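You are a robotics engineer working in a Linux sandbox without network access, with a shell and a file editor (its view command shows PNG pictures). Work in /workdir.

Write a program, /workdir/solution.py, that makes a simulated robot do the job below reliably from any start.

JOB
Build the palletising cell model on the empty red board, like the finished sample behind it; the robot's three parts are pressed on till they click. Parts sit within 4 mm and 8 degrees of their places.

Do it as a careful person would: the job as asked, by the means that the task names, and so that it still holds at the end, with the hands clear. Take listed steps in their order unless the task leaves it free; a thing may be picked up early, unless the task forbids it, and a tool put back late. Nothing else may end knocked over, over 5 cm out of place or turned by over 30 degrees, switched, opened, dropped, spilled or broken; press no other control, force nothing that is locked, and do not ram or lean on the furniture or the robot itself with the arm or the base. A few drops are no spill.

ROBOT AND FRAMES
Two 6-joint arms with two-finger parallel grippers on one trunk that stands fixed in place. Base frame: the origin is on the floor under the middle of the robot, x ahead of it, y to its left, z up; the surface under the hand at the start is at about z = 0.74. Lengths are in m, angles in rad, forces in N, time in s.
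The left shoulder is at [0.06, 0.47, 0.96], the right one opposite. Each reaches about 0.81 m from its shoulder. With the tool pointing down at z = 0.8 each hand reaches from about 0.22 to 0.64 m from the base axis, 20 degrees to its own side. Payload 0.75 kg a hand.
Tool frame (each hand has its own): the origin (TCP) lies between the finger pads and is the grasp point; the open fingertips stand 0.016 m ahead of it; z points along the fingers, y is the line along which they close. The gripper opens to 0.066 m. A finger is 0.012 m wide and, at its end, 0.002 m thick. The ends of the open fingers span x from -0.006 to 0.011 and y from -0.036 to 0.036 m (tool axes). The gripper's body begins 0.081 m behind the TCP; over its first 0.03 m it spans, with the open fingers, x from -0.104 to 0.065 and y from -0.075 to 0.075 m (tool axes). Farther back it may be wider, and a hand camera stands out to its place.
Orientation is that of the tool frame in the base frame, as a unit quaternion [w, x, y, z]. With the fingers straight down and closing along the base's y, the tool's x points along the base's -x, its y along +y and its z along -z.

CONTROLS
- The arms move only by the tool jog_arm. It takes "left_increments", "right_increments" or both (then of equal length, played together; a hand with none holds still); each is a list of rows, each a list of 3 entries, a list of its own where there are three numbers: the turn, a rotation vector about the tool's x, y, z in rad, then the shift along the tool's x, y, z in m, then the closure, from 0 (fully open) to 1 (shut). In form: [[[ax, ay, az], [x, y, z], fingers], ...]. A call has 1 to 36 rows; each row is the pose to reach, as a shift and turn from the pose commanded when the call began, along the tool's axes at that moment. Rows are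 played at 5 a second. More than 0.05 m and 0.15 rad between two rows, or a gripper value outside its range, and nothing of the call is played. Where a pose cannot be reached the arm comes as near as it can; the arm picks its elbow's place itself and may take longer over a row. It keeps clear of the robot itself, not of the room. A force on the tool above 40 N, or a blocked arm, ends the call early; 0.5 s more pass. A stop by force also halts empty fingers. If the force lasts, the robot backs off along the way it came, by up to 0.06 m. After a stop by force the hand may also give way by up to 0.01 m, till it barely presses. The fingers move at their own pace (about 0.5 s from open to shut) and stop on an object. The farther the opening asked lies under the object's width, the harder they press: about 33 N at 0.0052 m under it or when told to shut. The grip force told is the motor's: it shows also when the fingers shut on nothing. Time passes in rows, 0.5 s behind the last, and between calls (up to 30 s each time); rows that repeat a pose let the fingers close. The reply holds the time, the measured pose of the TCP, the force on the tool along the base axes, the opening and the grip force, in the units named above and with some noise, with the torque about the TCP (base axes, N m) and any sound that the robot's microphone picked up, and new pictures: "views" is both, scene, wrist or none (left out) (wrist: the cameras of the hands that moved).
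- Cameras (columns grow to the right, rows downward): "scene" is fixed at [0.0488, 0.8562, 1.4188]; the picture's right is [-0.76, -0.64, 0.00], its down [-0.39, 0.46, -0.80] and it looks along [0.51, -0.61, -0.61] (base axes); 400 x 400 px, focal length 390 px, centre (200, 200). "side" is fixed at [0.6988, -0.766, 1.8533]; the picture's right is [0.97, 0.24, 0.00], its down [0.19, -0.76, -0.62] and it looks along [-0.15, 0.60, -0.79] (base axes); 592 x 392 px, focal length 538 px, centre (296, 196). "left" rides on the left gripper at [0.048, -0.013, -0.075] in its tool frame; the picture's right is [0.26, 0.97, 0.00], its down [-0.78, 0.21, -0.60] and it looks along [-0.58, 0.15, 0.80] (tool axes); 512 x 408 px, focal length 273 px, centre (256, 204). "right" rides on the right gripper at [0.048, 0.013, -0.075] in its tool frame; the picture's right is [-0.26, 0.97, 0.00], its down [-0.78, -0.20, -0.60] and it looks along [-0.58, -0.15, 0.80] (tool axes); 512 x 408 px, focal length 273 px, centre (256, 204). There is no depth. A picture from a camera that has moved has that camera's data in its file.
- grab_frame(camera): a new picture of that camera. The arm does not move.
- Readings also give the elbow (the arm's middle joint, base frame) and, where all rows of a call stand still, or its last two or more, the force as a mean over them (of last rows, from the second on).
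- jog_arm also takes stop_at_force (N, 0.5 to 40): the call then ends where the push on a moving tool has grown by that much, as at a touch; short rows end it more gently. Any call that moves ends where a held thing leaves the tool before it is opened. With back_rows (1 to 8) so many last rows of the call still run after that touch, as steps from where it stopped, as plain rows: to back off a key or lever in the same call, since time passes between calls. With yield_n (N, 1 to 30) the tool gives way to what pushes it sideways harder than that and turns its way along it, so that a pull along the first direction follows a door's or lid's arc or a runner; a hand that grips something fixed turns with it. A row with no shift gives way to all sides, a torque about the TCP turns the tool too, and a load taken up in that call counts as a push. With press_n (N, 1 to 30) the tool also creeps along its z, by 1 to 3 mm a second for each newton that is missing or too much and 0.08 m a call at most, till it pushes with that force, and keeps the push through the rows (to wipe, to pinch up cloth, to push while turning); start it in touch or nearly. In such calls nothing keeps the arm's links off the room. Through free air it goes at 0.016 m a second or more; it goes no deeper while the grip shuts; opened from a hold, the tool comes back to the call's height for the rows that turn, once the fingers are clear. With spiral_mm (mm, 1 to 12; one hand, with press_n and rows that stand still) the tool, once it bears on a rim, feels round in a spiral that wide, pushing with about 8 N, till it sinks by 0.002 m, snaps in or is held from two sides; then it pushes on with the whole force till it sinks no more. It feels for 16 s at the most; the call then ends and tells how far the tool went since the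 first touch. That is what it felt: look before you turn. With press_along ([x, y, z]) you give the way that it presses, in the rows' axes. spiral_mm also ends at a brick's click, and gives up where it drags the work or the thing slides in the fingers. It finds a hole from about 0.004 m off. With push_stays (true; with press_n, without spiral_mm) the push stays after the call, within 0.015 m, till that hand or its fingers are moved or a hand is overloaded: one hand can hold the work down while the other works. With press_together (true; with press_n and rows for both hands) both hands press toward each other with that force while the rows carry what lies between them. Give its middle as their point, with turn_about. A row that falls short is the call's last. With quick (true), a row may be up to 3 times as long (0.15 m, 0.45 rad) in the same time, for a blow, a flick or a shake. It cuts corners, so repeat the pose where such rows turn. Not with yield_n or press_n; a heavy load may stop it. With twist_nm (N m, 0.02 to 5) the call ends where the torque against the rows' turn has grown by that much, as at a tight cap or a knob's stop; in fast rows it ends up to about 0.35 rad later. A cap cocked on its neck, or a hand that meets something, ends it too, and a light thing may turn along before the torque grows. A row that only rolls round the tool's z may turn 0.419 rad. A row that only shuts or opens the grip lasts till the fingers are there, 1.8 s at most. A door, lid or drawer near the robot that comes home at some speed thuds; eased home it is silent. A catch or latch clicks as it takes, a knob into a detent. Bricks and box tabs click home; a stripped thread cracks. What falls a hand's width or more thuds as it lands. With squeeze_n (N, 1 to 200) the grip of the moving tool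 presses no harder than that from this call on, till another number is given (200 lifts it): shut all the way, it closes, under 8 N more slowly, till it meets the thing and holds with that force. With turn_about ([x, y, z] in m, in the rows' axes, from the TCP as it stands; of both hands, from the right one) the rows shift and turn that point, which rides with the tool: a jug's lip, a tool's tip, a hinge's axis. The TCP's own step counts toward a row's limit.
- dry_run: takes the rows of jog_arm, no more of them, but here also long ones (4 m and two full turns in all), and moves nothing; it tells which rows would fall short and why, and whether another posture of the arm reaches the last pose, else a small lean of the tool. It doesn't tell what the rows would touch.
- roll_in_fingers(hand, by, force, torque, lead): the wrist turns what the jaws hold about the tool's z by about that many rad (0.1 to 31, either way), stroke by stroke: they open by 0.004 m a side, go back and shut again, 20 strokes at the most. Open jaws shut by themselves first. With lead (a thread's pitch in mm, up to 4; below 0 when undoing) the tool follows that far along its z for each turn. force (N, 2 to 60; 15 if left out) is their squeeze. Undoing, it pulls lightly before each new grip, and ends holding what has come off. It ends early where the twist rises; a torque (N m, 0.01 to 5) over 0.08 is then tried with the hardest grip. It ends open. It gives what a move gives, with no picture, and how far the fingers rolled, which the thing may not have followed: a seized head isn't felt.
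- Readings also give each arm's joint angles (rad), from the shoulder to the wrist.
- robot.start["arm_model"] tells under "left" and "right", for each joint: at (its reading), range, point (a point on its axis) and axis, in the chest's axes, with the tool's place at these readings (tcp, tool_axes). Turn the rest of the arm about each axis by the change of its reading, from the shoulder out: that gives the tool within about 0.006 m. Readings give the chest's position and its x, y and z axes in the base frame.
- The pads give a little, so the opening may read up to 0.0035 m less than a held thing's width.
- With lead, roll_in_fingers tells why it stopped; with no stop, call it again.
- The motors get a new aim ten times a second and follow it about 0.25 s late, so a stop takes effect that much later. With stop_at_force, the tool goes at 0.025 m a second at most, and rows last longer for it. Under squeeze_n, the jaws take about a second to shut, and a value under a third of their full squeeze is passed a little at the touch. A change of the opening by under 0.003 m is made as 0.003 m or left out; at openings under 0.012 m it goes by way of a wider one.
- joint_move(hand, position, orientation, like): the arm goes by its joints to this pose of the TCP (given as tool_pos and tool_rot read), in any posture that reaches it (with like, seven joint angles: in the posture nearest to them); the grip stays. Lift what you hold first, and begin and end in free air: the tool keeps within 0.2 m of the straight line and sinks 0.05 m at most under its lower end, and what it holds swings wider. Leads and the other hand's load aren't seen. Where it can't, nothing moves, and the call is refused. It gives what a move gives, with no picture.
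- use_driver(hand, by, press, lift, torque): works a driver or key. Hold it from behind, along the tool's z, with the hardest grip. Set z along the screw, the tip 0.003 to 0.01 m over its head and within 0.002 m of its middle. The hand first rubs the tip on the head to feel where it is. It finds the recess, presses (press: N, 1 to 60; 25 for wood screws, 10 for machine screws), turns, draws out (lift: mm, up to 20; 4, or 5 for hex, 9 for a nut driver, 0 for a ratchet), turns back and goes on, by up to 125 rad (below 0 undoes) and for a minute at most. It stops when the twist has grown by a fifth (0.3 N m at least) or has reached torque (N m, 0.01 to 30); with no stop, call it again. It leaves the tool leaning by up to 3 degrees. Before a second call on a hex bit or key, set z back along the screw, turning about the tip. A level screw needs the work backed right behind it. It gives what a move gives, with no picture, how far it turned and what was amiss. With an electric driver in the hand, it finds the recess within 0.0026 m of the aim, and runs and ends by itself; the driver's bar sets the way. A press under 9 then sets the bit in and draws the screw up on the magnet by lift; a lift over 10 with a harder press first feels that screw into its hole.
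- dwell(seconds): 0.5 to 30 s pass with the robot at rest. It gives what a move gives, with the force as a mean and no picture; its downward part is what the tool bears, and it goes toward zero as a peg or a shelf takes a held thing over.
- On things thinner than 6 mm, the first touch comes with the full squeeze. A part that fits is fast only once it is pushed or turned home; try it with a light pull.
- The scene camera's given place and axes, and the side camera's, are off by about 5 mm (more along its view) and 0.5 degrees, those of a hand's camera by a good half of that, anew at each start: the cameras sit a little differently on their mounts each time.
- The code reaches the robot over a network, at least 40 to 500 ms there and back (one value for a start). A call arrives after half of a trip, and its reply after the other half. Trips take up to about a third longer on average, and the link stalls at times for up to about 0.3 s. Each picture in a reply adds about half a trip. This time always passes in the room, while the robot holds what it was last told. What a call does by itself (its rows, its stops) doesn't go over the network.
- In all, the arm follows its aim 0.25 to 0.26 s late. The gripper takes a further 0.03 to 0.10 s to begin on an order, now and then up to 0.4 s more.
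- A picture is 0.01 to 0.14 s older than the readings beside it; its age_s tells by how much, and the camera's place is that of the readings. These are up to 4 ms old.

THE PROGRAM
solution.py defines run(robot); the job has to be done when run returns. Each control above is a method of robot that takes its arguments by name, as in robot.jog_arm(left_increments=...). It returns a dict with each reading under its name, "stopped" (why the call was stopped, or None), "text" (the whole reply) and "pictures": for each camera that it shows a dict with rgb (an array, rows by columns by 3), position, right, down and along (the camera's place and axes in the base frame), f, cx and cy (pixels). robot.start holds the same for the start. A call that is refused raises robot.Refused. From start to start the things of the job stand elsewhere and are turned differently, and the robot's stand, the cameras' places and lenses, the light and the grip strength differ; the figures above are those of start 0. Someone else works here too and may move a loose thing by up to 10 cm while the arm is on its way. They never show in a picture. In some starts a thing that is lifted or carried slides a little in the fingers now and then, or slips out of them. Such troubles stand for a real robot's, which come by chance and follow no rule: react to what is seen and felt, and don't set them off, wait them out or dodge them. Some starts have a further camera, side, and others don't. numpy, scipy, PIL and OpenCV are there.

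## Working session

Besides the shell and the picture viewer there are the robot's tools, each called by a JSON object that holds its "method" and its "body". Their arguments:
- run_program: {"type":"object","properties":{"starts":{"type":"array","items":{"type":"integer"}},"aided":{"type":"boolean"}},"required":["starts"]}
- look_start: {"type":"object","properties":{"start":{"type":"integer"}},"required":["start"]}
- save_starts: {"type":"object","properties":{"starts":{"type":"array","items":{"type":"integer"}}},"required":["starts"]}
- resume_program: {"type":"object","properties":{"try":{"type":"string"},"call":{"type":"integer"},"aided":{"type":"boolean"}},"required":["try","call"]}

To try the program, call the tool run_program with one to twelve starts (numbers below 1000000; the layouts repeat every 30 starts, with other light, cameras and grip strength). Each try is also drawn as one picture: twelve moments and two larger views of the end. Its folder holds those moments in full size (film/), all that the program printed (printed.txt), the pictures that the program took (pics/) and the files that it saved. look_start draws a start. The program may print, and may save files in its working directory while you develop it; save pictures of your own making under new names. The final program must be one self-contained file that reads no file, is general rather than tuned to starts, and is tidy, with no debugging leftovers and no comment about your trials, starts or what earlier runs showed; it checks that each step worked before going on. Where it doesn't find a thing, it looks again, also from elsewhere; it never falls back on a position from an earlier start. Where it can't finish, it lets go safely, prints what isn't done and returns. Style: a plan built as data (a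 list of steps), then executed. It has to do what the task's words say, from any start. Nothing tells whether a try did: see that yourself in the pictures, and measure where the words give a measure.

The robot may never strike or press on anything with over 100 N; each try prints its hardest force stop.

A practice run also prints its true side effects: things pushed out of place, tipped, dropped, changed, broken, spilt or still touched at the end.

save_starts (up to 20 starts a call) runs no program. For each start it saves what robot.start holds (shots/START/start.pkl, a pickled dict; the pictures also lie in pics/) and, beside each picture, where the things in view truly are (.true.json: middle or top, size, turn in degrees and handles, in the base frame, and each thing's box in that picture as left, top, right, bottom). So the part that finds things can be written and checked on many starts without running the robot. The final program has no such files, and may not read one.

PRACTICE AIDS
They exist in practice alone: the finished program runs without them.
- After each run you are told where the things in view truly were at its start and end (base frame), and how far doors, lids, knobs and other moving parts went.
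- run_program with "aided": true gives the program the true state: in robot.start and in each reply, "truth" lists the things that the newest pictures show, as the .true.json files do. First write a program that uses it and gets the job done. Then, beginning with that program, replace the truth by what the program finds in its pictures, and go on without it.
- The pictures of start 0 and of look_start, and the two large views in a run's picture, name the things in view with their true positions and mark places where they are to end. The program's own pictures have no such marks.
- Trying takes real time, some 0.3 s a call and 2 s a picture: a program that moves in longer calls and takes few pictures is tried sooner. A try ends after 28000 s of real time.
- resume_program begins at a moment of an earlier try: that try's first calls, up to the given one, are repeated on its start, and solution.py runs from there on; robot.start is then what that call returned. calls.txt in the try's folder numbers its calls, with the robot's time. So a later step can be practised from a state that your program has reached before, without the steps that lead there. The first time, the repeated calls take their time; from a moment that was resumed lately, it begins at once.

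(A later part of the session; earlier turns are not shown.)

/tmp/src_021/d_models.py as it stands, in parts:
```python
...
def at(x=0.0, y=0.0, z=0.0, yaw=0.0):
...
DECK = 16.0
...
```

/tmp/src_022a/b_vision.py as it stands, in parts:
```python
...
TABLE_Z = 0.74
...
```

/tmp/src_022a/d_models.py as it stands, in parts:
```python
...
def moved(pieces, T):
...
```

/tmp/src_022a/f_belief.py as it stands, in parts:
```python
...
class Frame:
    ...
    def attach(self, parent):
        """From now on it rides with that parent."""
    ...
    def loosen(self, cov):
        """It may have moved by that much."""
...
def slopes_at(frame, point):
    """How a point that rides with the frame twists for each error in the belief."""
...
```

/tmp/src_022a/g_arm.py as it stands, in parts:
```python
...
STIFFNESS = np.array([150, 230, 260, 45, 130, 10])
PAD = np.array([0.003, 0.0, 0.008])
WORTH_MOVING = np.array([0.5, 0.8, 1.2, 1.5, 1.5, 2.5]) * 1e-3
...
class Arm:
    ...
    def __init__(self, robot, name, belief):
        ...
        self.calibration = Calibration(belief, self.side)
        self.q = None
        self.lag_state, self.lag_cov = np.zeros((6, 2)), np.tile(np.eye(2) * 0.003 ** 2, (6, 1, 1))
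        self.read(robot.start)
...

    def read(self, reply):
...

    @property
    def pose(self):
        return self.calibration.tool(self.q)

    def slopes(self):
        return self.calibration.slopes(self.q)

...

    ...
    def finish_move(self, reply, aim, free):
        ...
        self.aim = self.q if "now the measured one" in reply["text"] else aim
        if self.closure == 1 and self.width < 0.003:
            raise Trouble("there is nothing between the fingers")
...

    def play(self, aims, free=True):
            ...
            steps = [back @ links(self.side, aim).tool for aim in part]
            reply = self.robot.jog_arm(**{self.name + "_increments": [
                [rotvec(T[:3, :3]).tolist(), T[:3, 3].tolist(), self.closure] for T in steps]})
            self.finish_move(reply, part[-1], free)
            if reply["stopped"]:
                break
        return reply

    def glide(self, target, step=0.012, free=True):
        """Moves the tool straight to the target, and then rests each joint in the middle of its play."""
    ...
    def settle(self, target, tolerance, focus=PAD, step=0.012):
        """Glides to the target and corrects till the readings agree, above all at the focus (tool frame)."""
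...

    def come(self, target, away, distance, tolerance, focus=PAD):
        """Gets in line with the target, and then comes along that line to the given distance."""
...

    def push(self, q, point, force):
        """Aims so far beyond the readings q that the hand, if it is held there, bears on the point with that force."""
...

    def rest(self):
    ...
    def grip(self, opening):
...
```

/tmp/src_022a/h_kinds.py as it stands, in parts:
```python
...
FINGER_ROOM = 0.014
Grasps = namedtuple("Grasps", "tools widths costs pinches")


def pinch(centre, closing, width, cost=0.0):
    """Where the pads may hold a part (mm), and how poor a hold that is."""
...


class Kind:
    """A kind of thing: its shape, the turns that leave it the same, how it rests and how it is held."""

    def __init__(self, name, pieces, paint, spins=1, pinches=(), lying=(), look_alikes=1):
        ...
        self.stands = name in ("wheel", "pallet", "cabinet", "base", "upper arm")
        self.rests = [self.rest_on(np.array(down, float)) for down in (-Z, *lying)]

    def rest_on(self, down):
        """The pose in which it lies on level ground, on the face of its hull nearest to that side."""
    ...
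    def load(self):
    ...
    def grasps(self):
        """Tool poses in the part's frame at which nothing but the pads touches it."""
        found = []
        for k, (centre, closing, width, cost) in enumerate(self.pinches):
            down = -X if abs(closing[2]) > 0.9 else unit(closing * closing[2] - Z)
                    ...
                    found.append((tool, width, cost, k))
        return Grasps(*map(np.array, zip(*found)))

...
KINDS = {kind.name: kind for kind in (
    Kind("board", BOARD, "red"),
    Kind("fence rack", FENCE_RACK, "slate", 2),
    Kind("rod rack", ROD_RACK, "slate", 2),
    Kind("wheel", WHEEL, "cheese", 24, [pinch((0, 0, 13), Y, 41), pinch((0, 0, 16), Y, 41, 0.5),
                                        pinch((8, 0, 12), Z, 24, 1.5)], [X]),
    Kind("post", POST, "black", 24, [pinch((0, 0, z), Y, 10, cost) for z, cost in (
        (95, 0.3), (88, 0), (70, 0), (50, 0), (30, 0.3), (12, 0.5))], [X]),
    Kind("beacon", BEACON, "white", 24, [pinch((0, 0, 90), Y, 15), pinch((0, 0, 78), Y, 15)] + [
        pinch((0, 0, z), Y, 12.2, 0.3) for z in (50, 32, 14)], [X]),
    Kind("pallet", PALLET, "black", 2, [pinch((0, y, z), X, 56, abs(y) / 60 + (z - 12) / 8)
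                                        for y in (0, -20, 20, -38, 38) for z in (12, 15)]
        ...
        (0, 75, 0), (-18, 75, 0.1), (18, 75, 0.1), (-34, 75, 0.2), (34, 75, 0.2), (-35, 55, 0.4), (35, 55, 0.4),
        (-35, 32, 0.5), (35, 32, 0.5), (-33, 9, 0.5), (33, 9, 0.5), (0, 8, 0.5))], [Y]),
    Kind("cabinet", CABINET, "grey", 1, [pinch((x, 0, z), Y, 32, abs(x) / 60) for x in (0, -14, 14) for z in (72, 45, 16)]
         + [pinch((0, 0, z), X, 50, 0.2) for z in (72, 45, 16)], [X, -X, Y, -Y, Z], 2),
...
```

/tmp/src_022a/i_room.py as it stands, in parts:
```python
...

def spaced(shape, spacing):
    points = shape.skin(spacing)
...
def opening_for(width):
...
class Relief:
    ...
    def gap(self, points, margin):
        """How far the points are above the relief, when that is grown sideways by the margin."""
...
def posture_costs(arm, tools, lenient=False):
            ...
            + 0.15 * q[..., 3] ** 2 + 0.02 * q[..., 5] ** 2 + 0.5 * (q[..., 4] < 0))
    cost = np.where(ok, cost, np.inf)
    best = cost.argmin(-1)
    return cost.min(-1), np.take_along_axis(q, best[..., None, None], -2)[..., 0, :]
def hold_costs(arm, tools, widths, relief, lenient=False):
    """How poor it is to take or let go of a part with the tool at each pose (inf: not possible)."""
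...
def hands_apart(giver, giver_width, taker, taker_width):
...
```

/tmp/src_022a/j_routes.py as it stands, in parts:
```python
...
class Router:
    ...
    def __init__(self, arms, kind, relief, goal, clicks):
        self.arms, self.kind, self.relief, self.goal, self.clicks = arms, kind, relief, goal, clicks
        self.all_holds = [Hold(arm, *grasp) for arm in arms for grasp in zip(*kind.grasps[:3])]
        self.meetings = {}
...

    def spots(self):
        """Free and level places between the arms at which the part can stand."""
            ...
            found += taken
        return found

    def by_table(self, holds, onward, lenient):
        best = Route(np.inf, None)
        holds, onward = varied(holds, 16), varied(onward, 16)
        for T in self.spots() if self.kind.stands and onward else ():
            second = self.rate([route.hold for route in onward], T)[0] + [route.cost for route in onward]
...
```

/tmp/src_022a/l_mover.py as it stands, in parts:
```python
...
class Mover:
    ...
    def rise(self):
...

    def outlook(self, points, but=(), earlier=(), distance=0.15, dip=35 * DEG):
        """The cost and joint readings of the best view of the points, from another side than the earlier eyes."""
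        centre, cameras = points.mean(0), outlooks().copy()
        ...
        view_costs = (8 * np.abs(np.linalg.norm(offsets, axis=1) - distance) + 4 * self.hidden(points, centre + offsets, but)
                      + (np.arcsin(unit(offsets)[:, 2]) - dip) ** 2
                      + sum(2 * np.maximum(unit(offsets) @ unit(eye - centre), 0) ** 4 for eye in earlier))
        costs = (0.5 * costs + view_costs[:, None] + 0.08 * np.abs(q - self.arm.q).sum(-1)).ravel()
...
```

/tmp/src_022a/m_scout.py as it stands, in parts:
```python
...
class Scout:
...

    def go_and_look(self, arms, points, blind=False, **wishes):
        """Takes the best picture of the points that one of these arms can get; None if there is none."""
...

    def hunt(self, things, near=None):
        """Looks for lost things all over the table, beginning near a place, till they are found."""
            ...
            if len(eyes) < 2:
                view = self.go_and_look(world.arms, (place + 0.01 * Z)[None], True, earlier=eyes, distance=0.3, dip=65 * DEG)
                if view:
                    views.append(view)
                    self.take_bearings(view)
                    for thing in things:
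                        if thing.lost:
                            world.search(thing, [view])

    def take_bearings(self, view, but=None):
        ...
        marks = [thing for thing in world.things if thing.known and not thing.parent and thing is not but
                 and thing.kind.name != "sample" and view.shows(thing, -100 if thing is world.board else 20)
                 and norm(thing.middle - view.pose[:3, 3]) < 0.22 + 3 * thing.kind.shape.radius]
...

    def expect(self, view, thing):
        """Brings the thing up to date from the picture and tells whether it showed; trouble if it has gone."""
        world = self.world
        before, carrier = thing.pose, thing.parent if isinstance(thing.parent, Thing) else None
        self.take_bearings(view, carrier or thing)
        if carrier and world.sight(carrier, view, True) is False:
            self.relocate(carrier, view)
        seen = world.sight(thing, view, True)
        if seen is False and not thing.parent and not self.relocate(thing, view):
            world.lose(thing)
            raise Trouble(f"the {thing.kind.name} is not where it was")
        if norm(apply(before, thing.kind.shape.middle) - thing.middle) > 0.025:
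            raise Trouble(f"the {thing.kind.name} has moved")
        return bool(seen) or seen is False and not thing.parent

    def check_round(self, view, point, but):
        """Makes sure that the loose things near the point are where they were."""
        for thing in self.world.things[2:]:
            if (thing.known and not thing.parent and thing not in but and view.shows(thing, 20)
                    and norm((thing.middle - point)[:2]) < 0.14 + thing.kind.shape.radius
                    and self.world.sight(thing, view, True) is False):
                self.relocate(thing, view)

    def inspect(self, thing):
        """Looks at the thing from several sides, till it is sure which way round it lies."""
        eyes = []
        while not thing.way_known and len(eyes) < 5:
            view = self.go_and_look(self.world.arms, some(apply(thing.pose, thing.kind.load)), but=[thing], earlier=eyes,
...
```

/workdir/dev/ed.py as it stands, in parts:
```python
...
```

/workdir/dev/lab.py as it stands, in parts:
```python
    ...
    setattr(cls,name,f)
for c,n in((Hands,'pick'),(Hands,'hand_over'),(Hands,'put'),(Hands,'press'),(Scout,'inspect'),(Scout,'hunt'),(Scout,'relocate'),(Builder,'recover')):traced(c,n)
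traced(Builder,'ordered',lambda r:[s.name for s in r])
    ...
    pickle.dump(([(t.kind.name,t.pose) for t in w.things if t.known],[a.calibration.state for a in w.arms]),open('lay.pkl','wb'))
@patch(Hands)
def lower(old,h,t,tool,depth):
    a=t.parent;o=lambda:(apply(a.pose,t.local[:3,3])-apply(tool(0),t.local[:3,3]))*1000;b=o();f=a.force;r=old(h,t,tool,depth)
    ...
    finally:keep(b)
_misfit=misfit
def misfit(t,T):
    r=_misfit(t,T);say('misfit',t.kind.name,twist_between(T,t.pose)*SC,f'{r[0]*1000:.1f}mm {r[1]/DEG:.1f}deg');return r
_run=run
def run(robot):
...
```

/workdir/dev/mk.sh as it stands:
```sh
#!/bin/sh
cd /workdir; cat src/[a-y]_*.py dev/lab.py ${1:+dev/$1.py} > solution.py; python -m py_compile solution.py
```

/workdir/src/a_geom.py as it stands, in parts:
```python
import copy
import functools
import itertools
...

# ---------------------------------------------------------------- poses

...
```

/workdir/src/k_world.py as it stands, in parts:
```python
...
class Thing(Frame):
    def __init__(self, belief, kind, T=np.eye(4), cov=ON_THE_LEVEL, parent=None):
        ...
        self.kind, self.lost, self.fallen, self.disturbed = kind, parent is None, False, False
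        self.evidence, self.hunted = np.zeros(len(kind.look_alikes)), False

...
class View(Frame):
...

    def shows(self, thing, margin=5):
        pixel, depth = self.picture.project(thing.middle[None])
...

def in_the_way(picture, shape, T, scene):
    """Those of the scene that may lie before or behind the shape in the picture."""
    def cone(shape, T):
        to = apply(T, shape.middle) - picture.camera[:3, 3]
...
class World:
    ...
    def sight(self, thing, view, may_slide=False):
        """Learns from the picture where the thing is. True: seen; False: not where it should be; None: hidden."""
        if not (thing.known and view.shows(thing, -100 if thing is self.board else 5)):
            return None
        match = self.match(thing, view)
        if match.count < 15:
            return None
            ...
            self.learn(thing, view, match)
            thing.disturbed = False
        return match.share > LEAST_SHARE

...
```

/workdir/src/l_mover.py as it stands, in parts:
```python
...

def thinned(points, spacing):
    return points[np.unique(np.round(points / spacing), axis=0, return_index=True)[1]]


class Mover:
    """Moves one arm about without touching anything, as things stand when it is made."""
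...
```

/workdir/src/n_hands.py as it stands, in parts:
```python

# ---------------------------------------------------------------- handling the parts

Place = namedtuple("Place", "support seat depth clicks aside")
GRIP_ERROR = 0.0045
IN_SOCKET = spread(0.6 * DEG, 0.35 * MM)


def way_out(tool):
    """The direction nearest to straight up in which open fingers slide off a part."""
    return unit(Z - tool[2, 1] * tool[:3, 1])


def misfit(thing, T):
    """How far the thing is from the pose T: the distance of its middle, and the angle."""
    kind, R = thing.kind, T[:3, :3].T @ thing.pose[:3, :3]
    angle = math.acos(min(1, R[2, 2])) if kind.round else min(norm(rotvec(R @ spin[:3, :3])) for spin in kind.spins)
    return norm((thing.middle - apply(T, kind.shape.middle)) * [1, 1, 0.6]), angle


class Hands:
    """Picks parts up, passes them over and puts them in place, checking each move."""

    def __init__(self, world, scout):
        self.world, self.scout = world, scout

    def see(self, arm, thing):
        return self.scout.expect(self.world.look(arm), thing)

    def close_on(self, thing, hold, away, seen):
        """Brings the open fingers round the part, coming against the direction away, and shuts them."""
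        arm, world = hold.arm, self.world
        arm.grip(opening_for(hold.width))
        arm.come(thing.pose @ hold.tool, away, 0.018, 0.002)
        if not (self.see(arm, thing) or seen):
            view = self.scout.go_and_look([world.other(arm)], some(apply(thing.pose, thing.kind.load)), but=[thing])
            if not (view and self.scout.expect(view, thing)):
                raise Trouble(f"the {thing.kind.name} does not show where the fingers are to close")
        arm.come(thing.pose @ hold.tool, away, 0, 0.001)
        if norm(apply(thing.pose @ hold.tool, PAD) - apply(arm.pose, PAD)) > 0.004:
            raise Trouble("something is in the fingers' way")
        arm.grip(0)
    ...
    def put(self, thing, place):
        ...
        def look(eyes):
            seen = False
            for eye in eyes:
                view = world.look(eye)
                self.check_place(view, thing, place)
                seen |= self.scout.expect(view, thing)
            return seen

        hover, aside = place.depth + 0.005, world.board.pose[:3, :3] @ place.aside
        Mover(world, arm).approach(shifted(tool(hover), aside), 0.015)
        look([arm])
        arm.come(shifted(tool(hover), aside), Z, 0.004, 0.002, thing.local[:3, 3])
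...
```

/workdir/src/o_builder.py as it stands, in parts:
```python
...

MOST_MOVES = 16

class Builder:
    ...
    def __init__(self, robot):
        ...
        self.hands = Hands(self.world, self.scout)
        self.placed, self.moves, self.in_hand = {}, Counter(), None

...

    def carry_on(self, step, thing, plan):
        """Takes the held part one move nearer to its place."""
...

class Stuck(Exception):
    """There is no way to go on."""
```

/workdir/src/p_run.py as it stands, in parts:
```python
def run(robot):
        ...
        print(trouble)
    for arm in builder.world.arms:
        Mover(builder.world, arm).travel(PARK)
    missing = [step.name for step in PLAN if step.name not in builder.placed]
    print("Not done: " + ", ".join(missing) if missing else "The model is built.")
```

```bash
cd /workdir && grep -h "take width" runs/021_*/log.txt | sed -E 's/.*take width ([0-9.]+).*/\1/' | sort -n | tr '\n' ' '; echo; grep -h "misfit wheel" runs/021_*/log.txt | sed -E 's/.*\] ([0-9.]+)mm.*/\1/' | tr '\n' ' '; python - <<'E'
exec(open('/workdir/dev/ed.py').read())
open('/workdir/src/n_hands.py','w').write('''

# ---------------------------------------------------------------- handling the parts

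GRIP_ERROR = 0.0045
HOVER, IN_LEAD, ENGAGED = 0.0045, 0.0015, 0.0048
TRIES = 6


class Place(namedtuple("Place", "support seat depth clicks aside", defaults=(0.0, False, np.zeros(3)))):
    """Where a part is to be set down: a pose on a support (or on the table), in a socket of that depth."""

    def goal(self, height=0.0):
        return shifted(self.support.pose @ self.seat if self.support else self.seat, height * Z)

    def tool(self, thing, height):
        return self.goal(height) @ inv(thing.local)

    def height_of(self, thing):
        return (thing.pose - self.goal())[2, 3]

    def holds(self, thing, distance, angle):
        """Whether the thing is within that distance and angle of this place."""
        kind, T = thing.kind, self.goal()
        R = T[:3, :3].T @ thing.pose[:3, :3]
        turn = math.acos(min(1, R[2, 2])) if kind.round else min(norm(rotvec(R @ spin[:3, :3])) for spin in kind.spins)
        return turn < angle and norm((thing.pose[:3, 3] - T[:3, 3]) * [1, 1, 0.7]) < distance


def way_out(tool):
    """The way in which open fingers leave a part: between straight back and straight up."""
    return unit(Z - tool[2, 1] * tool[:3, 1] - tool[:3, 2])


class Hands:
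    """Picks parts up, passes them over and puts them in place, checking each move."""

    def __init__(self, world, scout):
        self.world, self.scout = world, scout

    def see(self, arm, thing):
        return self.scout.expect(self.world.look(arm), thing)

    def shut_on(self, thing, hold):
        """Brings the open fingers round the part and shuts them."""
        arm = hold.arm
        arm.settle(thing.pose @ hold.tool, 0.001, step=0.008)
        if norm(apply(thing.pose @ hold.tool, PAD) - apply(arm.pose, PAD)) > 0.004:
            raise Trouble("something is in the fingers' way")
        arm.grip(0)
        if abs(arm.width + 0.001 - hold.width) > GRIP_ERROR:
            raise Trouble(f"the fingers did not close on the {thing.kind.name} as they should")
        self.take(arm, thing, apply(hold.tool, PAD))

    def take(self, arm, thing, pinched):
        """The part rides with the hand from now on; the fingers have drawn its pinched point to their middle."""
        tool, point = arm.pose, apply(thing.pose, pinched)
        thing.attach(arm)
        thing.loosen(spread(0.8 * DEG, [0.5 * MM, 2 * MM, 0.5 * MM], tool[:3, :3], point - thing.pose[:3, 3]))
        across_pads = tool[:3, 1] @ (slopes_at(thing, point) - slopes_at(arm, point))[3:]
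        weight = np.array([[(0.3 * MM) ** -2]])
        self.world.belief.learn(across_pads[None], weight, weight[0] * (tool[:3, 1] @ (tool[:3, 3] - point)))

    def let_go(self, arm, away=None, distance=0.022):
        """Opens the fingers a little and draws them off."""
        if arm.closure == 1:
            arm.grip(opening_for(arm.width + 0.001))
        arm.glide(shifted(arm.pose, distance * (way_out(arm.pose) if away is None else away)), 0.008, False)

    def pick(self, thing, hold):
        arm, world, rack = hold.arm, self.world, thing.parent

        def before():
            tool = thing.pose @ hold.tool
            return shifted(tool, 0.018 * way_out(tool))

        Mover(world, arm).rise()
        arm.grip(FULL_OPENING)
        Mover(world, arm).approach(before(), 0.025)
        view = world.look(arm)
        seen = self.scout.expect(view, thing)
        self.scout.check_round(view, thing.middle, [thing, rack])
        if hold_costs(arm, (thing.pose @ hold.tool)[None], np.array([hold.width]), world.relief([thing]), True)[0] == np.inf:
            raise Trouble(f"there is no room to take the {thing.kind.name} that way")
        arm.grip(opening_for(hold.width))
        arm.come(before(), 0.002)
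        if not (self.see(arm, thing) or seen or self.scout.confirm(thing, [world.other(arm)])):
            raise Trouble(f"the {thing.kind.name} does not show where the fingers are to close")
        try:
            arm.settle(before(), 0.003)
            self.shut_on(thing, hold)
        except Trouble:
            thing.disturb(2 * DEG, 2 * MM)
            self.let_go(arm)
            raise
        arm.glide(shifted(arm.pose, 0.02 * Z), 0.003, False)
        if rack:
            rack.disturb(0.5 * DEG, 0.7 * MM)
        Mover(world, arm).rise()

    def hand_over(self, thing, meeting):
        world, giver, hold = self.world, thing.parent, meeting.taker
        taker, mover = hold.arm, Mover(self.world, thing.parent)

        def before(distance):
            return thing.pose @ hold.tool @ pose(p=-distance * Z)

        mover.travel(mover.joints(meeting.giver_pose))
        seen = self.see(giver, thing)
        Mover(world, taker).rise()
        taker.grip(FULL_OPENING)
        mover = Mover(world, taker)
        mover.travel(mover.joints(before(0.06)))
        thing.disturbed = True
        if not (self.see(taker, thing) or seen):
            raise Trouble(f"the {thing.kind.name} does not show where the hand should hold it")
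        if hands_apart(inv(thing.local), giver.width, hold.tool, hold.width) < 0.01:
            raise Trouble(f"the {thing.kind.name} has slid, and leaves no room for the other hand")
        try:
            taker.grip(opening_for(hold.width))
            taker.settle(before(0.045), 0.003)
            taker.settle(before(0.02), 0.002)
            self.see(taker, thing)
            taker.settle(before(0.02), 0.003)
            self.shut_on(thing, hold)
        except Trouble:
            self.let_go(taker, -taker.pose[:3, 2], 0.06)
            raise
        giver.rest()
        self.let_go(giver, -giver.pose[:3, 2], 0.06)
        taker.rest()
        thing.disturb(1.5 * DEG, 0.7 * MM)

    def put(self, thing, place):
        """Sets the held part down at the place, presses it on if it has to click, and lets go."""
        world, arm, eyes = self.world, thing.parent, []
        hover, aside = place.depth + HOVER, world.board.pose[:3, :3] @ place.aside
        Mover(world, arm).approach(shifted(place.tool(thing, hover), aside), 0.015)
        self.watch([arm], thing, place)
        arm.come(shifted(place.tool(thing, hover + 0.003), aside), 0.002, thing.local[:3, 3])
        arm.clicked = False
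        for _ in range(TRIES):
            self.line_up(thing, place, eyes)
            if self.seat(thing, place, [world.other(arm)] * bool(eyes) + [arm]):
                break
            arm.glide(shifted(arm.pose, (hover - place.height_of(thing)) * Z), 0.003, False)
            thing.disturb(1 * DEG, 0.5 * MM)
        else:
            raise Trouble(f"the {thing.kind.name} does not go in")
        if thing.held:
            self.ease(thing, place)
        arm.grip(opening_for(arm.width - 0.003))
        self.let_go(arm)
        Mover(world, arm).rise()
        arm.grip(FULL_OPENING)

    def watch(self, arms, thing, place):
        """Looks at the part and its place from these hands; tells whether the part showed."""
        seen = False
        for arm in arms:
            view = self.world.look(arm)
            self.scout.take_bearings(view, thing)
            if place.support not in (None, self.world.board):
                self.world.sight(place.support, view, place.support.disturbed)
            seen |= bool(self.world.sight(thing, view, True))
        return seen

    def doubt(self, thing, place):
        """The spread of the part's foot against its place, in the level direction in which it is widest."""
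        foot = thing.pose[:3, 3]
        variances, ways = np.linalg.eigh(self.world.belief.doubt((slopes_at(thing, foot) - slopes_at(place.support, foot))[3:5]))
        return math.sqrt(max(variances[1], 0)) * np.r_[ways[:, 1], 0]

    def line_up(self, thing, place, eyes):
        """Brings the part right over its place. The other hand looks on, from a new side each time."""
        world, arm, other = self.world, thing.parent, self.world.other(thing.parent)
        seen, foot = self.watch([arm], thing, place), thing.kind.load[apply(thing.pose, thing.kind.load)[:, 2] < place.goal(0.04)[2, 3]]
        for views in range(3):
            doubt = self.doubt(thing, place)
            if seen and (not place.support or (views or not place.depth) and norm(doubt) < (0.45 if place.depth else 0.9) * MM):
                break
            if not self.scout.go_to_see([other], some(apply(thing.pose, foot if len(foot) else thing.kind.load)), but=[thing],
                                        dip=30 * DEG, earlier=eyes[-3:], across=unit(doubt)):
                break
            eyes.append(world.cameras[other].pose[:3, 3])
            seen |= self.watch([other], thing, place)
        if not seen and place.support:
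            raise Trouble(f"the {thing.kind.name} does not show where the hand should hold it")
        off = norm((thing.pose - place.goal())[:2, 3])
        arm.settle(place.tool(thing, place.depth + HOVER), 0.0007, thing.local[:3, 3], 0.004)
        if off > 0.004 and place.support:
            self.watch([other] * bool(eyes) + [arm], thing, place)
            arm.settle(place.tool(thing, place.depth + HOVER), 0.0007, thing.local[:3, 3], 0.004)

    def seat(self, thing, place, watchers):
        """Lowers the part into its place; tells whether it is home. If not, the hand still holds it."""
        arm, hold = thing.parent, Hold(thing.parent, inv(thing.local), thing.parent.width + 0.001, 0.0)
        sunk = self.lower(thing, place)
        if place.depth:
            self.world.board.disturb(0.2 * DEG, 0.5 * MM)
        if not (arm.clicked or place.clicks and sunk > ENGAGED):
            if place.depth and sunk < (IN_LEAD if thing.kind.stands else ENGAGED):
                return False
            self.ease(thing, place)
            home = not place.support or self.watch(watchers, thing, place) and place.holds(thing, 0.0022 + 0.002 * place.clicks, 4 * DEG)
            if home and not place.clicks:
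                return True
            self.shut_on(thing, hold)
            if not home:
                return False
        return self.press(thing, place)

    def lower(self, thing, place):
        """Lowers the held part gently as far as it goes; tells how deep it is in the socket."""
        arm, stalls = thing.parent, 0
        if not place.depth:
            arm.settle(place.tool(thing, 0.001), 0.0007, thing.local[:3, 3], 0.002)
        while stalls < 2 and place.depth and place.height_of(thing) > 0.0022 and not arm.clicked:
            height = place.height_of(thing)
            arm.glide(place.tool(thing, max(min(height, place.depth + 0.001) - 0.0055, 0)), 0.002, False)
            stalls += place.height_of(thing) > height - 0.0015
        return place.depth - place.height_of(thing)

    def ease(self, thing, place):
        """Takes the push off and parts the fingers a little, so that the part sinks home by its weight."""
        arm = thing.parent
        arm.push(arm.q, thing.pose[:3, 3], 0 * Z)
        thing.attach(None)
        arm.grip(arm.width + 0.0055)
        fall = max(place.height_of(thing), 0)
        thing.loosen(spread(1.5 * DEG, [1.2 * MM, 1.2 * MM, 1 * MM + fall]))
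        thing.disturbed, thing.or_else = True, [shifted(thing.pose, -fall * Z)]

    def press(self, thing, place):
        """Pushes the part straight down, harder and harder; tells whether it clicked."""
        arm, sideways = thing.parent, np.zeros(3)
        start, q = arm.pose, arm.q
        for force in (8, 16, 22, 27, 31, 35, 42, 55):
            q = arm.calibration.joints(shifted(start, (arm.pose - start)[2, 3] * Z), q)
            if arm.clicked or arm.push(q, place.goal()[:3, 3], force * (sideways - Z))["stopped"]:
                break
            sideways += 0.25 * arm.force * [1, 1, 0] / max(force, 16)
        self.world.board.disturb(0.7 * DEG, 2 * MM)
        return arm.clicked
''')
f='src/g_arm.py'
sub(f,'        self.q = None\n','        self.q, self.clicked, self.mishaps = None, False, []\n')
sub(f,'''        if self.closure == 1 and self.width < 0.003:''','''        self.clicked |= "snap" in reply["text"]
        if self.closure == 1 and self.width < EMPTY:''')
sub(f,'PAD = np','EMPTY = 0.0025\nPAD = np')
between(f,'    def come(','    def push(','''    def come(self, target, tolerance, focus=PAD):
        """Gets straight above the target, and then comes down to it."""
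        offset = apply(self.pose, focus) - apply(target, focus)
        if norm(offset[:2]) > 0.002 and offset[2] > 0.008:
            self.glide(shifted(target, offset[2] * Z))
        self.settle(target, tolerance, focus)

''')
sub(f,'''            reply = self.robot.jog_arm(**{self.name + "_increments": [
                [rotvec(T[:3, :3]).tolist(), T[:3, 3].tolist(), self.closure] for T in steps]})
''','''            try:
                reply = self.robot.jog_arm(**{self.name + "_increments": [
                    [rotvec(T[:3, :3]).tolist(), T[:3, 3].tolist(), self.closure] for T in steps]})
            except self.robot.Refused as refusal:
                raise Trouble(f"the robot refused a move: {refusal}") from None
''')
sub('src/i_room.py','''    cost = np.where(ok, cost, np.inf)
''','''    for T in arm.mishaps:
        turned, away = (tools[..., :3, :3] * T[:3, :3]).sum((-1, -2)), np.linalg.norm(tools[..., :3, 3] - T[:3, 3], axis=-1)
        cost += 1.2 * ((turned > 1 + 2 * math.cos(25 * DEG)) & (away < 0.016))[..., None]
    cost = np.where(ok, cost, np.inf)
''')
f='src/k_world.py'
sub(f,'self.evidence, self.hunted = np.zeros(len(kind.look_alikes)), False','self.evidence, self.hunted, self.or_else = np.zeros(len(kind.look_alikes)), False, []')
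between(f,'    def shows(','\n\ndef in_the_way','''    def shows(self, thing, share):
        """Whether more than that share of the thing lies within the picture."""
        pixels, depth = self.picture.project(apply(thing.pose, thing.kind.shape.corners))
        return ((depth > 0.02) & self.picture.inside(pixels)).mean() > share
''')
sub(f,'view.shows(thing, -100 if thing is self.board else 5)','view.shows(thing, 0.1)')
sub(f,'''        match = self.match(thing, view)
''','''        match = max((self.match(thing, view, start=start) for start in (None, *thing.or_else)), key=lambda m: m.share)
''')
sub(f,'''            thing.disturbed = False
''','''            thing.disturbed, thing.or_else = False, []
''')
f='src/m_scout.py'
between(f,'    def go_and_look(','    def hunt(','''    def go_to_see(self, arms, points, blind=False, **wishes):
        """Sends the free arm that gets the best view of the points there; tells which, or None."""
        movers = [Mover(self.world, arm, blind) for arm in arms if not self.world.riders(arm)]
        _, q, mover = min([(*mover.outlook(points, **wishes), mover) for mover in movers],
                          key=lambda option: option[0], default=(0, None, None))
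        if q is None:
            return None
        mover.travel(q, len(arms) > 1)
        mover.arm.grip(FULL_OPENING)
        return mover.arm

    def views_of(self, thing, arms, count, dip=40 * DEG):
        """Pictures of the thing from so many sides, each taken when it is asked for."""
        eyes = []
        for _ in range(count):
            arm = self.go_to_see(arms, some(apply(thing.pose, thing.kind.load)), but=[thing], earlier=eyes, dip=dip)
            if arm:
                eyes.append(self.world.cameras[arm].pose[:3, 3])
                yield self.world.look(arm)

''')
sub(f,'''                view = self.go_and_look(world.arms, (place + 0.01 * Z)[None], True, earlier=eyes, distance=0.3, dip=65 * DEG)
                if view:
                    views.append(view)
                    self.take_bearings(view)
                    for thing in things:
                        if thing.lost:
                            world.search(thing, [view])
''','''                arm = self.go_to_see(world.arms, (place + 0.01 * Z)[None], True, earlier=eyes, distance=0.3, dip=65 * DEG)
                if arm:
                    views.append(world.look(arm))
                    self.take_bearings(views[-1])
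                    for thing in things:
                        if thing.lost:
                            world.search(thing, views[-1:])
''')
sub(f,'view.shows(thing, -100 if thing is world.board else 20)','view.shows(thing, 0.1 if thing is world.board else 0.6)')
sub(f,'thing not in but and view.shows(thing, 20)','thing not in but and view.shows(thing, 0.7)')
between(f,'    def expect(','    def check_round','''    def expect(self, view, thing):
        """Brings the thing up to date from the picture and tells whether it showed; trouble if it has moved."""
        world = self.world
        before, carrier = thing.middle, thing.parent if isinstance(thing.parent, Thing) else None
        self.take_bearings(view, carrier or thing)
        if carrier and world.sight(carrier, view, True) is False:
            self.relocate(carrier, view)
        seen = world.sight(thing, view, True)
        if seen is False and not thing.parent:
            seen = self.relocate(thing, view)
        if norm(before - thing.middle) > 0.025:
            raise Trouble(f"the {thing.kind.name} has moved")
        return bool(seen)

    def confirm(self, thing, arms):
        """Looks for the thing from other sides till it shows; if it does not, it is lost."""
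        if any(self.expect(view, thing) for view in self.views_of(thing, arms, 2)):
            return True
        self.world.lose(thing, thing.parent is not None)
        return False

''')
between(f,'        eyes = []\n        while not thing.way_known',None,'''        seen = False
        for view in self.views_of(thing, self.world.arms, 5, (70 if thing.kind.name == "base" else 40) * DEG):
            seen |= self.expect(view, thing)
            if thing.way_known:
                return
        thing.evidence[0] += 25
        if not seen:
            self.world.lose(thing)
            raise Trouble(f"the {thing.kind.name} is not where it was")
''')
f='src/l_mover.py'
sub(f,'distance=0.15, dip=35 * DEG):','distance=0.15, dip=35 * DEG, across=0 * Z):')
sub(f,'''from another side than the earlier eyes."""''','''from a new side and across a given direction."""''')
sub(f,'''- dip) ** 2
''','''- dip) ** 2 + 2 * (unit(offsets) @ across) ** 2
''')
E
```

```text
4.7 7.8 7.8 7.8 7.8 7.8 7.8 7.8 7.8 8.2 8.2 8.2 8.2 8.2 8.2 8.2 8.5 8.6 8.6 8.6 8.6 8.6 8.6 8.7 8.7 12.9 13.7 13.8 14.0 14.0 19.1 19.1 29.3 31.1 31.2 36.7 36.7 39.0 39.0 39.0 39.0 39.3 39.3 39.3 39.4 39.4 39.4 39.4 39.4 39.4 39.4 39.4 39.4 39.4 39.4 39.4 39.8 39.8 49.1 49.1 55.0 55.3 55.4 55.4 
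1.7 1.4 1.6 1.2 2.2 2.5 1.2 1.0 2.6 1.6 1.7 0.7 0.3 0.7 2.4 2.9 2.5 
```

```bash
cd /workdir && export OMP_NUM_THREADS=1 OPENBLAS_NUM_THREADS=1 && python - <<'E'
exec(open('/workdir/dev/ed.py').read())
f='src/n_hands.py'
sub(f,'GRIP_ERROR = 0.0045\n','GRIP_ERROR, EASE = 0.0032, 0.0055\n')
sub(f,'arm.width + 0.001 - hold.width','arm.span - hold.width')
sub(f,'opening_for(arm.width + 0.001)','opening_for(arm.span)')
sub(f,'opening_for(arm.width - 0.003)','opening_for(arm.span - EASE)')
sub(f,'arm.width + 0.0055','arm.width + EASE')
sub(f,'arm, hold = thing.parent, Hold(thing.parent, inv(thing.local), thing.parent.width + 0.001, 0.0)','arm, hold = thing.parent, hold_on(thing)')
sub(f,'def way_out(','''def hold_on(thing):
    return Hold(thing.parent, inv(thing.local), thing.parent.span, 0.0)


def way_out(''')
sub(f,'''        self.scout.check_round(view''','''        if seen is False:
            seen = self.scout.confirm(thing, [world.other(arm)])
        self.scout.check_round(view''')
sub(f,'''        if not (self.see(arm, thing) or seen or self.scout.confirm(thing, [world.other(arm)])):
            raise Trouble(f"the {thing.kind.name} does not show where the fingers are to close")
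''','''        if not (self.see(arm, thing) or seen):
            self.scout.confirm(thing, [world.other(arm)])
''')
sub('src/g_arm.py','''    def slopes(self):''','''    @property
    def span(self):
        """The width of what the fingers hold, as the pads give a little."""
        return self.width + 0.0012

    def slopes(self):''')
f='src/m_scout.py'
sub(f,'return bool(seen)\n','return seen\n')
sub(f,'seen |= self.expect(view, thing)','seen |= bool(self.expect(view, thing))')
between(f,'    def confirm(','    def check_round','''    def confirm(self, thing, arms):
        """Looks for the thing from other sides till it shows. If it does not, it is lost, or its rack is."""
        rack = thing.parent if thing.parent is not self.world.board else None
        if rack:
            rack.disturbed = True
        if not any(self.expect(view, thing) for view in self.views_of(thing, arms, 2)):
            self.world.lose(*((rack, False) if rack and rack.disturbed else (thing, thing.parent is not None)))
            raise Trouble(f"the {thing.kind.name} is not where it was")
        return True

''')
f='src/h_kinds.py'
between(f,'def pinch(','class Kind','''def pinch(centre, closing, width, cost=0.0, floor=None):
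    """Where the pads may hold a part (mm), and how poor a hold that is.

    A floor (its normal, and how far beyond the centre it lies) keeps the fingertips from going farther.
    """
    return np.array(centre) * MM, unit(np.array(closing, float)), width * MM, cost, floor


''')
between(f,'        for k, (centre, closing','        return Grasps','''        for centre, closing, width, cost, floor in self.pinches:
            down = -X if abs(closing[2]) > 0.9 else unit(closing * closing[2] - Z)
            for y, angle in itertools.product((closing, -closing)[:1 if self.round else 2], range(0, 360, 10)):
                z = rot(y * angle * DEG) @ down
                R = np.array([np.cross(y, z), y, z]).T
                tool = pose(R, centre - R @ PAD)
                if floor:
                    inward = floor[0] * np.sign(floor[0] @ z)
                    if inward @ z < 0.6:
                        continue
                    tool = shifted(tool, z * (floor[1] * MM - ((apply(tool, FINGERTIP) - centre) @ inward).max()) / (inward @ z))
                x, across_pads, behind = (FINGERTIP[0, 2] * Z - apply(inv(tool), self.skin)).T * [[-1], [1], [1]]
                beyond = np.abs(across_pads) - width / 2
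                in_the_fingers_way = ((behind > 0) & (x < 0.009 + 0.2 * behind) & (x > -0.001 - 0.35 * behind)
                                      & (beyond > 0.0009) & (beyond < 0.012 + 0.35 * behind))
                if not (in_the_fingers_way | (behind > 0.0765)).any():
                    found.append((tool, width, cost))
''')
sub(f,'Grasps = namedtuple("Grasps", "tools widths costs pinches")\n','FINGERTIP = np.array([(8.76, 0, 15.55), (-1.18, 0, 15.55)]) * MM\n')
sub(f,'        return Grasps(*map(np.array, zip(*found)))','        return found')
sub(f,'"""Tool poses in the part\'s frame at which nothing but the pads touches it."""','"""Tool poses in the part\'s frame at which nothing but the pads touches it, with their widths and costs."""')
sub('src/j_routes.py','for grasp in zip(*kind.grasps[:3])','for grasp in kind.grasps')
sub(f,'(30, 0.3), (12, 0.5))], [X]),','(30, 0.3), (12, 0.5))]\n         + [pinch((0, 0, z), Y, 10, 1.5, (X, 3.2)) for z in (82, 55, 25)], [X]),')
sub(f,'for z in (50, 32, 14)], [X]),','for z in (50, 32, 14)]\n         + [pinch((0, 0, 82), Y, 15, 1.5, (X, 5)), pinch((0, 0, 45), Y, 12.2, 1.5, (X, 4.5))], [X]),')
sub(f,'(33, 9, 0.5), (0, 8, 0.5))], [Y]),','(33, 9, 0.5), (0, 8, 0.5))]\n         + [pinch((35.6, 0, z), X, 6.8, 2.5, (Y, -1)) for z in (41, 59)] + [pinch((0, 0, 77), Z, 9.9, 3, (Y, -1))], [Y]),')
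sub(f,'''        self.rests = [self.rest_on(np.array(down, float)) for down in (-Z, *lying)]
''','''        self.rests = [self.rest_on(np.array(down, float)) for down in (-Z, *lying)]
        self.steady = self.rests[:self.stands] + self.rests[1:] * (name in ("cabinet", "forearm")) + self.rests[1:3] * (name == "upper arm")
''')
f='src/j_routes.py'
between(f,'    def spots(','    def by_table','''    def spots(self, rests):
        """Free and level places between the arms at which the part can be left in one of these rests."""
        places = [(x, y, TABLE_Z) for x in np.arange(0.33, 0.6, 0.015) for y in np.arange(-0.21, 0.22, 0.015)]
        places = np.array(sorted(places, key=lambda p: math.hypot(p[0] - 0.06, abs(p[1]) + 0.47)))
        found = []
        for rest, yaw in itertools.product(rests, range(0, 1 if self.kind.round else 360 // len(self.kind.spins), 30)):
            T = at(yaw=yaw) @ rest
            T = shifted(T, -apply(T, self.kind.shape.middle) * [1, 1, 0])
            points = places[:, None] + thinned(apply(T, self.kind.load) * [1, 1, 0], 0.008)
            highest, lowest = -self.relief.gap(points, 0.009).min(1), -self.relief.gap(points, 0).max(1)
            taken = []
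            for place in (places + highest[:, None] * Z)[(highest - lowest < 0.001) & (highest < DECK * MM + 0.002)]:
                if len(taken) < (12 if self.kind.round else 3) and all(norm(place - other) > 0.04 for other in taken):
                    taken.append(place)
            found += [shifted(T, place) for place in taken]
        return found

    def anywhere(self, hold):
        """A place at which this hold can leave the part for now, or None."""
        for rests in (self.kind.steady, self.kind.rests):
            costs = [(*self.rate([hold], T, True), T) for T in self.spots(rests)]
            cost, spin, T = min(costs, key=lambda option: option[0][0], default=([np.inf], None, None))
            if cost[0] < np.inf:
                return Put(T @ spin[0], False)
        return None

''')
sub(f,'self.spots() if self.kind.stands and onward else ()','self.spots(self.kind.steady) if onward else ()')
between('src/l_mover.py','def thinned(','class Mover','')
sub('src/i_room.py','def spaced(','''def thinned(points, spacing):
    return points[np.unique(np.round(points / spacing), axis=0, return_index=True)[1]]


def spaced(''')
f='src/o_builder.py'
sub(f,'MOST_MOVES = 16','MOST_MOVES = 14')
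sub(f,'self.placed, self.moves, self.in_hand = {}, Counter(), None','self.placed, self.moves = {}, Counter()')
between(f,'    def carry_on(',None,'''    @contextlib.contextmanager
    def trying(self, arm, tool):
        """If this goes wrong, that pose of the hand is less liked from then on."""
        try:
            yield
        except Trouble:
            arm.mishaps.append(tool)
            raise

    def carry_on(self, step, thing, plan):
        """Takes the held part one move nearer to its place; where there is no way, it is set down."""
        hold, router = hold_on(thing), self.router(step)
        then = self.moves[step.name] <= MOST_MOVES and router.route([hold], True).then or router.anywhere(hold)
        if not then or self.moves[step.name] > MOST_MOVES + 3:
            raise Stuck(f"the {step.name} cannot be set down")
        if isinstance(then, Pass):
            with self.trying(hold.arm, then.giver_pose):
                self.hands.hand_over(thing, then)
            return
        place = self.place_for(step, plan, then.pose) if then.final else Place(None, then.pose)
        with self.trying(hold.arm, then.pose @ hold.tool):
            self.hands.put(thing, place)
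            if not then.final:
                return
            if place.depth:
                thing.put(place.goal(), IN_SOCKET, self.world.board)
            else:
                thing.disturb(1 * DEG, 0.7 * MM)
                if self.hands.watch([hold.arm], thing, place) and not place.holds(thing, 0.003, 4 * DEG):
                    raise Trouble("it has shifted as the fingers left it")
                thing.attach(self.world.board)
        self.placed[step.name] = thing

    def recover(self):
        """After trouble: notes what has been dropped, and looks for what is lost."""
        world = self.world
        for arm in world.arms:
            if arm.closure == 1 and (arm.width < EMPTY or not world.riders(arm)):
                for thing in world.riders(arm):
                    world.lose(thing, True)
                arm.grip(opening_for(arm.span))
            Mover(world, arm).rise()
        for thing in world.things:
            if thing.lost and not thing.hunted:
                thing.hunted = True
                self.scout.hunt([thing], thing.middle * [1, 1, 0] + TABLE_Z * Z)
                thing.hunted = thing.lost

    def audit(self, plan):
        """Looks again at the parts that nothing holds in place; those that do not sit right are to be done again."""
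        world = self.world
        steps = [step for step in plan if step.name in self.placed
                 and not any(step.name in other.after and other.name in self.placed for other in plan)]
        things = [self.placed[step.name] for step in steps]
        for thing in things:
            thing.disturb(0.5 * DEG, 0.5 * MM)
        for step, thing in zip(steps, things):
            missed = 0
            for view in self.scout.views_of(thing, world.arms, 3 * thing.disturbed):
                self.scout.take_bearings(view)
                missed += world.sight(thing, view, True) is False
                for other in things:
                    if other.disturbed and view.shows(other, 0.9) and norm(other.middle - view.pose[:3, 3]) < 0.28:
                        world.sight(other, view)
                if not thing.disturbed:
                    break
            if thing.disturbed and missed > 1:
                world.lose(thing, True)
            if thing.lost or not (step.clicks or Place(world.board, step.seat).holds(thing, 0.0035, 7 * DEG)):
                print(f"{step.name}: it does not sit right any more")
                thing.attach(None)
                del self.placed[step.name]

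    def work(self, plan):
        """Makes one move after another, till no step of the plan can be taken further."""
        while True:
            held = next((thing for thing in self.world.things if thing.held), None)
            if not held:
                choice = self.next_pick(plan)
                if not choice:
                    return
                step, thing, route = choice
            self.moves[step.name] += 1
            try:
                if held:
                    self.carry_on(step, held, plan)
                elif not thing.way_known:
                    self.scout.inspect(thing)
                else:
                    with self.trying(route.hold.arm, thing.pose @ route.hold.tool):
                        self.hands.pick(thing, route.hold)
            except Trouble as trouble:
                print(f"{step.name}: {trouble}")
                with contextlib.suppress(Trouble):
                    self.recover()

    def build(self, plan):
        self.scout.survey()
        if self.world.board.lost:
            raise Stuck("the board is not to be found")
        plan = self.ordered(plan)
        for _ in range(3):
            self.work(plan)
            self.audit(plan)
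            if len(self.placed) == len(plan):
                return
            lost = [thing for thing in self.world.things if thing.lost and thing.kind.pinches]
            for thing in lost:
                thing.fallen = True
            self.scout.hunt(lost)

    def clear_hands(self):
        """Leaves what is still held as low as it can be brought, and takes both hands home."""
        for arm in self.world.arms:
            with contextlib.suppress(Trouble):
                for thing in self.world.riders(arm):
                    fall = self.world.relief().gap(apply(arm.pose, self.world.carried(arm)), 0.0).min()
                    arm.glide(shifted(arm.pose, min(0.002 - fall, 0) * Z), 0.005, False)
                    thing.attach(None)
                    self.hands.let_go(arm)
                Mover(self.world, arm).travel(PARK)
''')
sub(f,'MOST_MOVES = 14\n','MOST_MOVES = 14\nIN_SOCKET = spread(0.6 * DEG, 0.35 * MM)\n')
sub('src/a_geom.py','import copy\n','import contextlib\nimport copy\n')
sub('src/a_geom.py','''# ---------------------------------------------------------------- poses''','''class Stuck(Exception):
    """There is no way to go on."""


# ---------------------------------------------------------------- poses''')
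sub('src/p_run.py','''    for arm in builder.world.arms:
        Mover(builder.world, arm).travel(PARK)
''','''    builder.clear_hands()
''')
E
python - <<'E'
exec(open('/workdir/dev/core.py').read())
for k in KINDS.values():
    if k.pinches:print(k.name,len(k.grasps),len(k.steady),end='; ')
E
(python dev/t_plan.py 30 32 33 35 36 41 > /tmp/o1 2>&1 & python dev/t_plan.py 44 46 52 54 59 > /tmp/o2 2>&1; wait); cat /tmp/o1 /tmp/o2
```

```text
wheel 108 1; post 249 0; beacon 188 0; pallet 774 1; fence 676 0; cabinet 740 6; base 625 1; upper arm 519 3; forearm 235 3; 30 mawh1 mawh2 mawh3 po1 po2 po3 pa pawh1 ba:T2.3 be ca fe1:P4.1 fe2:P9.7 fe3:4.5 upar:P3.5 fo:P4.4 !!pallet wheel 2(picks [0] fin 16) 3+5s
32 mawh1 mawh2 mawh3 po1 po2 po3 pa pawh1 pawh2 ba fe2 be:P5.2 fe1:P5.7 ca fe3 upar:P3.6 !!forearm(picks [] fin 15) 2+4s
33 mawh1 mawh2 mawh3 po1 po2 po3 pa pawh1 pawh2 ba be:P5.3 ca fe1:P5.6 fe3 upar:P4.2 fe2:4.9 fo:P4.0 2+4s
35 mawh1 fe1:P8.7 mawh2 mawh3 po1 po2 po3 pa pawh1 ba:T4.0 be:P4.9 pawh2 ca:T4.4 fe2 fe3 upar:P3.8 fo:P5.5 2+4s
36 mawh1 mawh2 mawh3 po1 po2 po3 pa pawh1 pawh2 ba fe1:4.1 be:P5.2 fe2 fe3 upar:P4.1 fo:P5.3 !!cabinet(picks [0] fin 68) 2+4s
41 mawh1 mawh2 mawh3 po1 po2 po3 pa pawh1 pawh2 ba be ca:T2.7 fe1 fe2 fe3 upar:P3.4 fo:P5.5 2+3s
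44 mawh1 mawh2 mawh3 po1 po2 po3 pa pawh1 fe1:P8.0 fe2:P8.9 ba:T2.9 be:P5.2 pawh2 ca fe3 upar:P3.7 fo:P4.4 3+4s
46 ca:3.4 mawh1 mawh2 mawh3 po1 po2 po3 pa pawh1:3.0 pawh2:3.2 ba be fe1 fe2 fe3 upar:P3.4 fo:P5.5 2+3s
52 mawh1 mawh2 mawh3 po1 po2 po3 pa:T2.6 pawh1 pawh2 ba:T2.4 be ca fe1 fe2 fe3:P4.4 upar:P3.7 !!forearm(picks [30] fin 13) 2+4s
54 mawh1 mawh2 mawh3 po1 po2 po3 pa:P4.9 pawh1 pawh2 ba be ca fe1 fe2:P5.5 fe3:P5.8 upar:P4.3 fo:P5.7 3+4s
59 mawh1 mawh2 mawh3 po1 po2 po3 pa pawh1 be:3.7 ca fe1:P7.8 fe2:P8.2 fe3 ba:T3.9 upar:P4.0 fo:P4.3 !!pallet wheel 2(picks [] fin 16) 2+5s
```

```bash
cd /workdir && python - <<'E'
exec(open('/workdir/dev/ed.py').read())
f='dev/lab.py'
between(f,'def lower(old','@patch(Hands)\ndef take','''def lower(old,h,t,pl):
    a=t.parent;o=lambda:(t.pose-pl.goal())[:3,3]*1000;b=o();d=norm(h.doubt(t,pl))*1000;tw=twist_between(pl.goal(),t.pose)[:3]/DEG;r=old(h,t,pl)
    say('lower',t.kind.name,f'sunk {r*1000:.1f}/{pl.depth*1000:.0f} doubt {d:.2f}','from',b,'to',o(),'turn',tw,'tilt',round(math.degrees(math.acos(-a.pose[2,2]))));return r
@patch(Place)
def holds(old,pl,t,*a):
    r=old(pl,t,*a);say('holds',t.kind.name,r,twist_between(pl.goal(),t.pose)*SC);return r
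''')
between(f,'_misfit=misfit','_run=run','')
sub(f,"(Builder,'recover'))","(Builder,'recover'),(Builder,'audit'),(Scout,'confirm'),(Hands,'ease'))")
E
cat > dev/only.py <<'E'
PLAN=[s for s in PLAN if s.name in ('fence 1','base','magazine wheel 1')]
E
sh dev/mk.sh only; cat dev/lg.sh
```

```text
#!/bin/sh
# lg.sh run [pattern] : condensed log
grep -v "'stops so far[^']*'\]" /workdir/runs/$1/log.txt | cut -c1-${W:-175} | grep -E "${2:-next_pick \(|lower|misfit|push|TEXT|REFUSED|! |False|Error|END|hand_over|hunt|inspect|relocate}"
```

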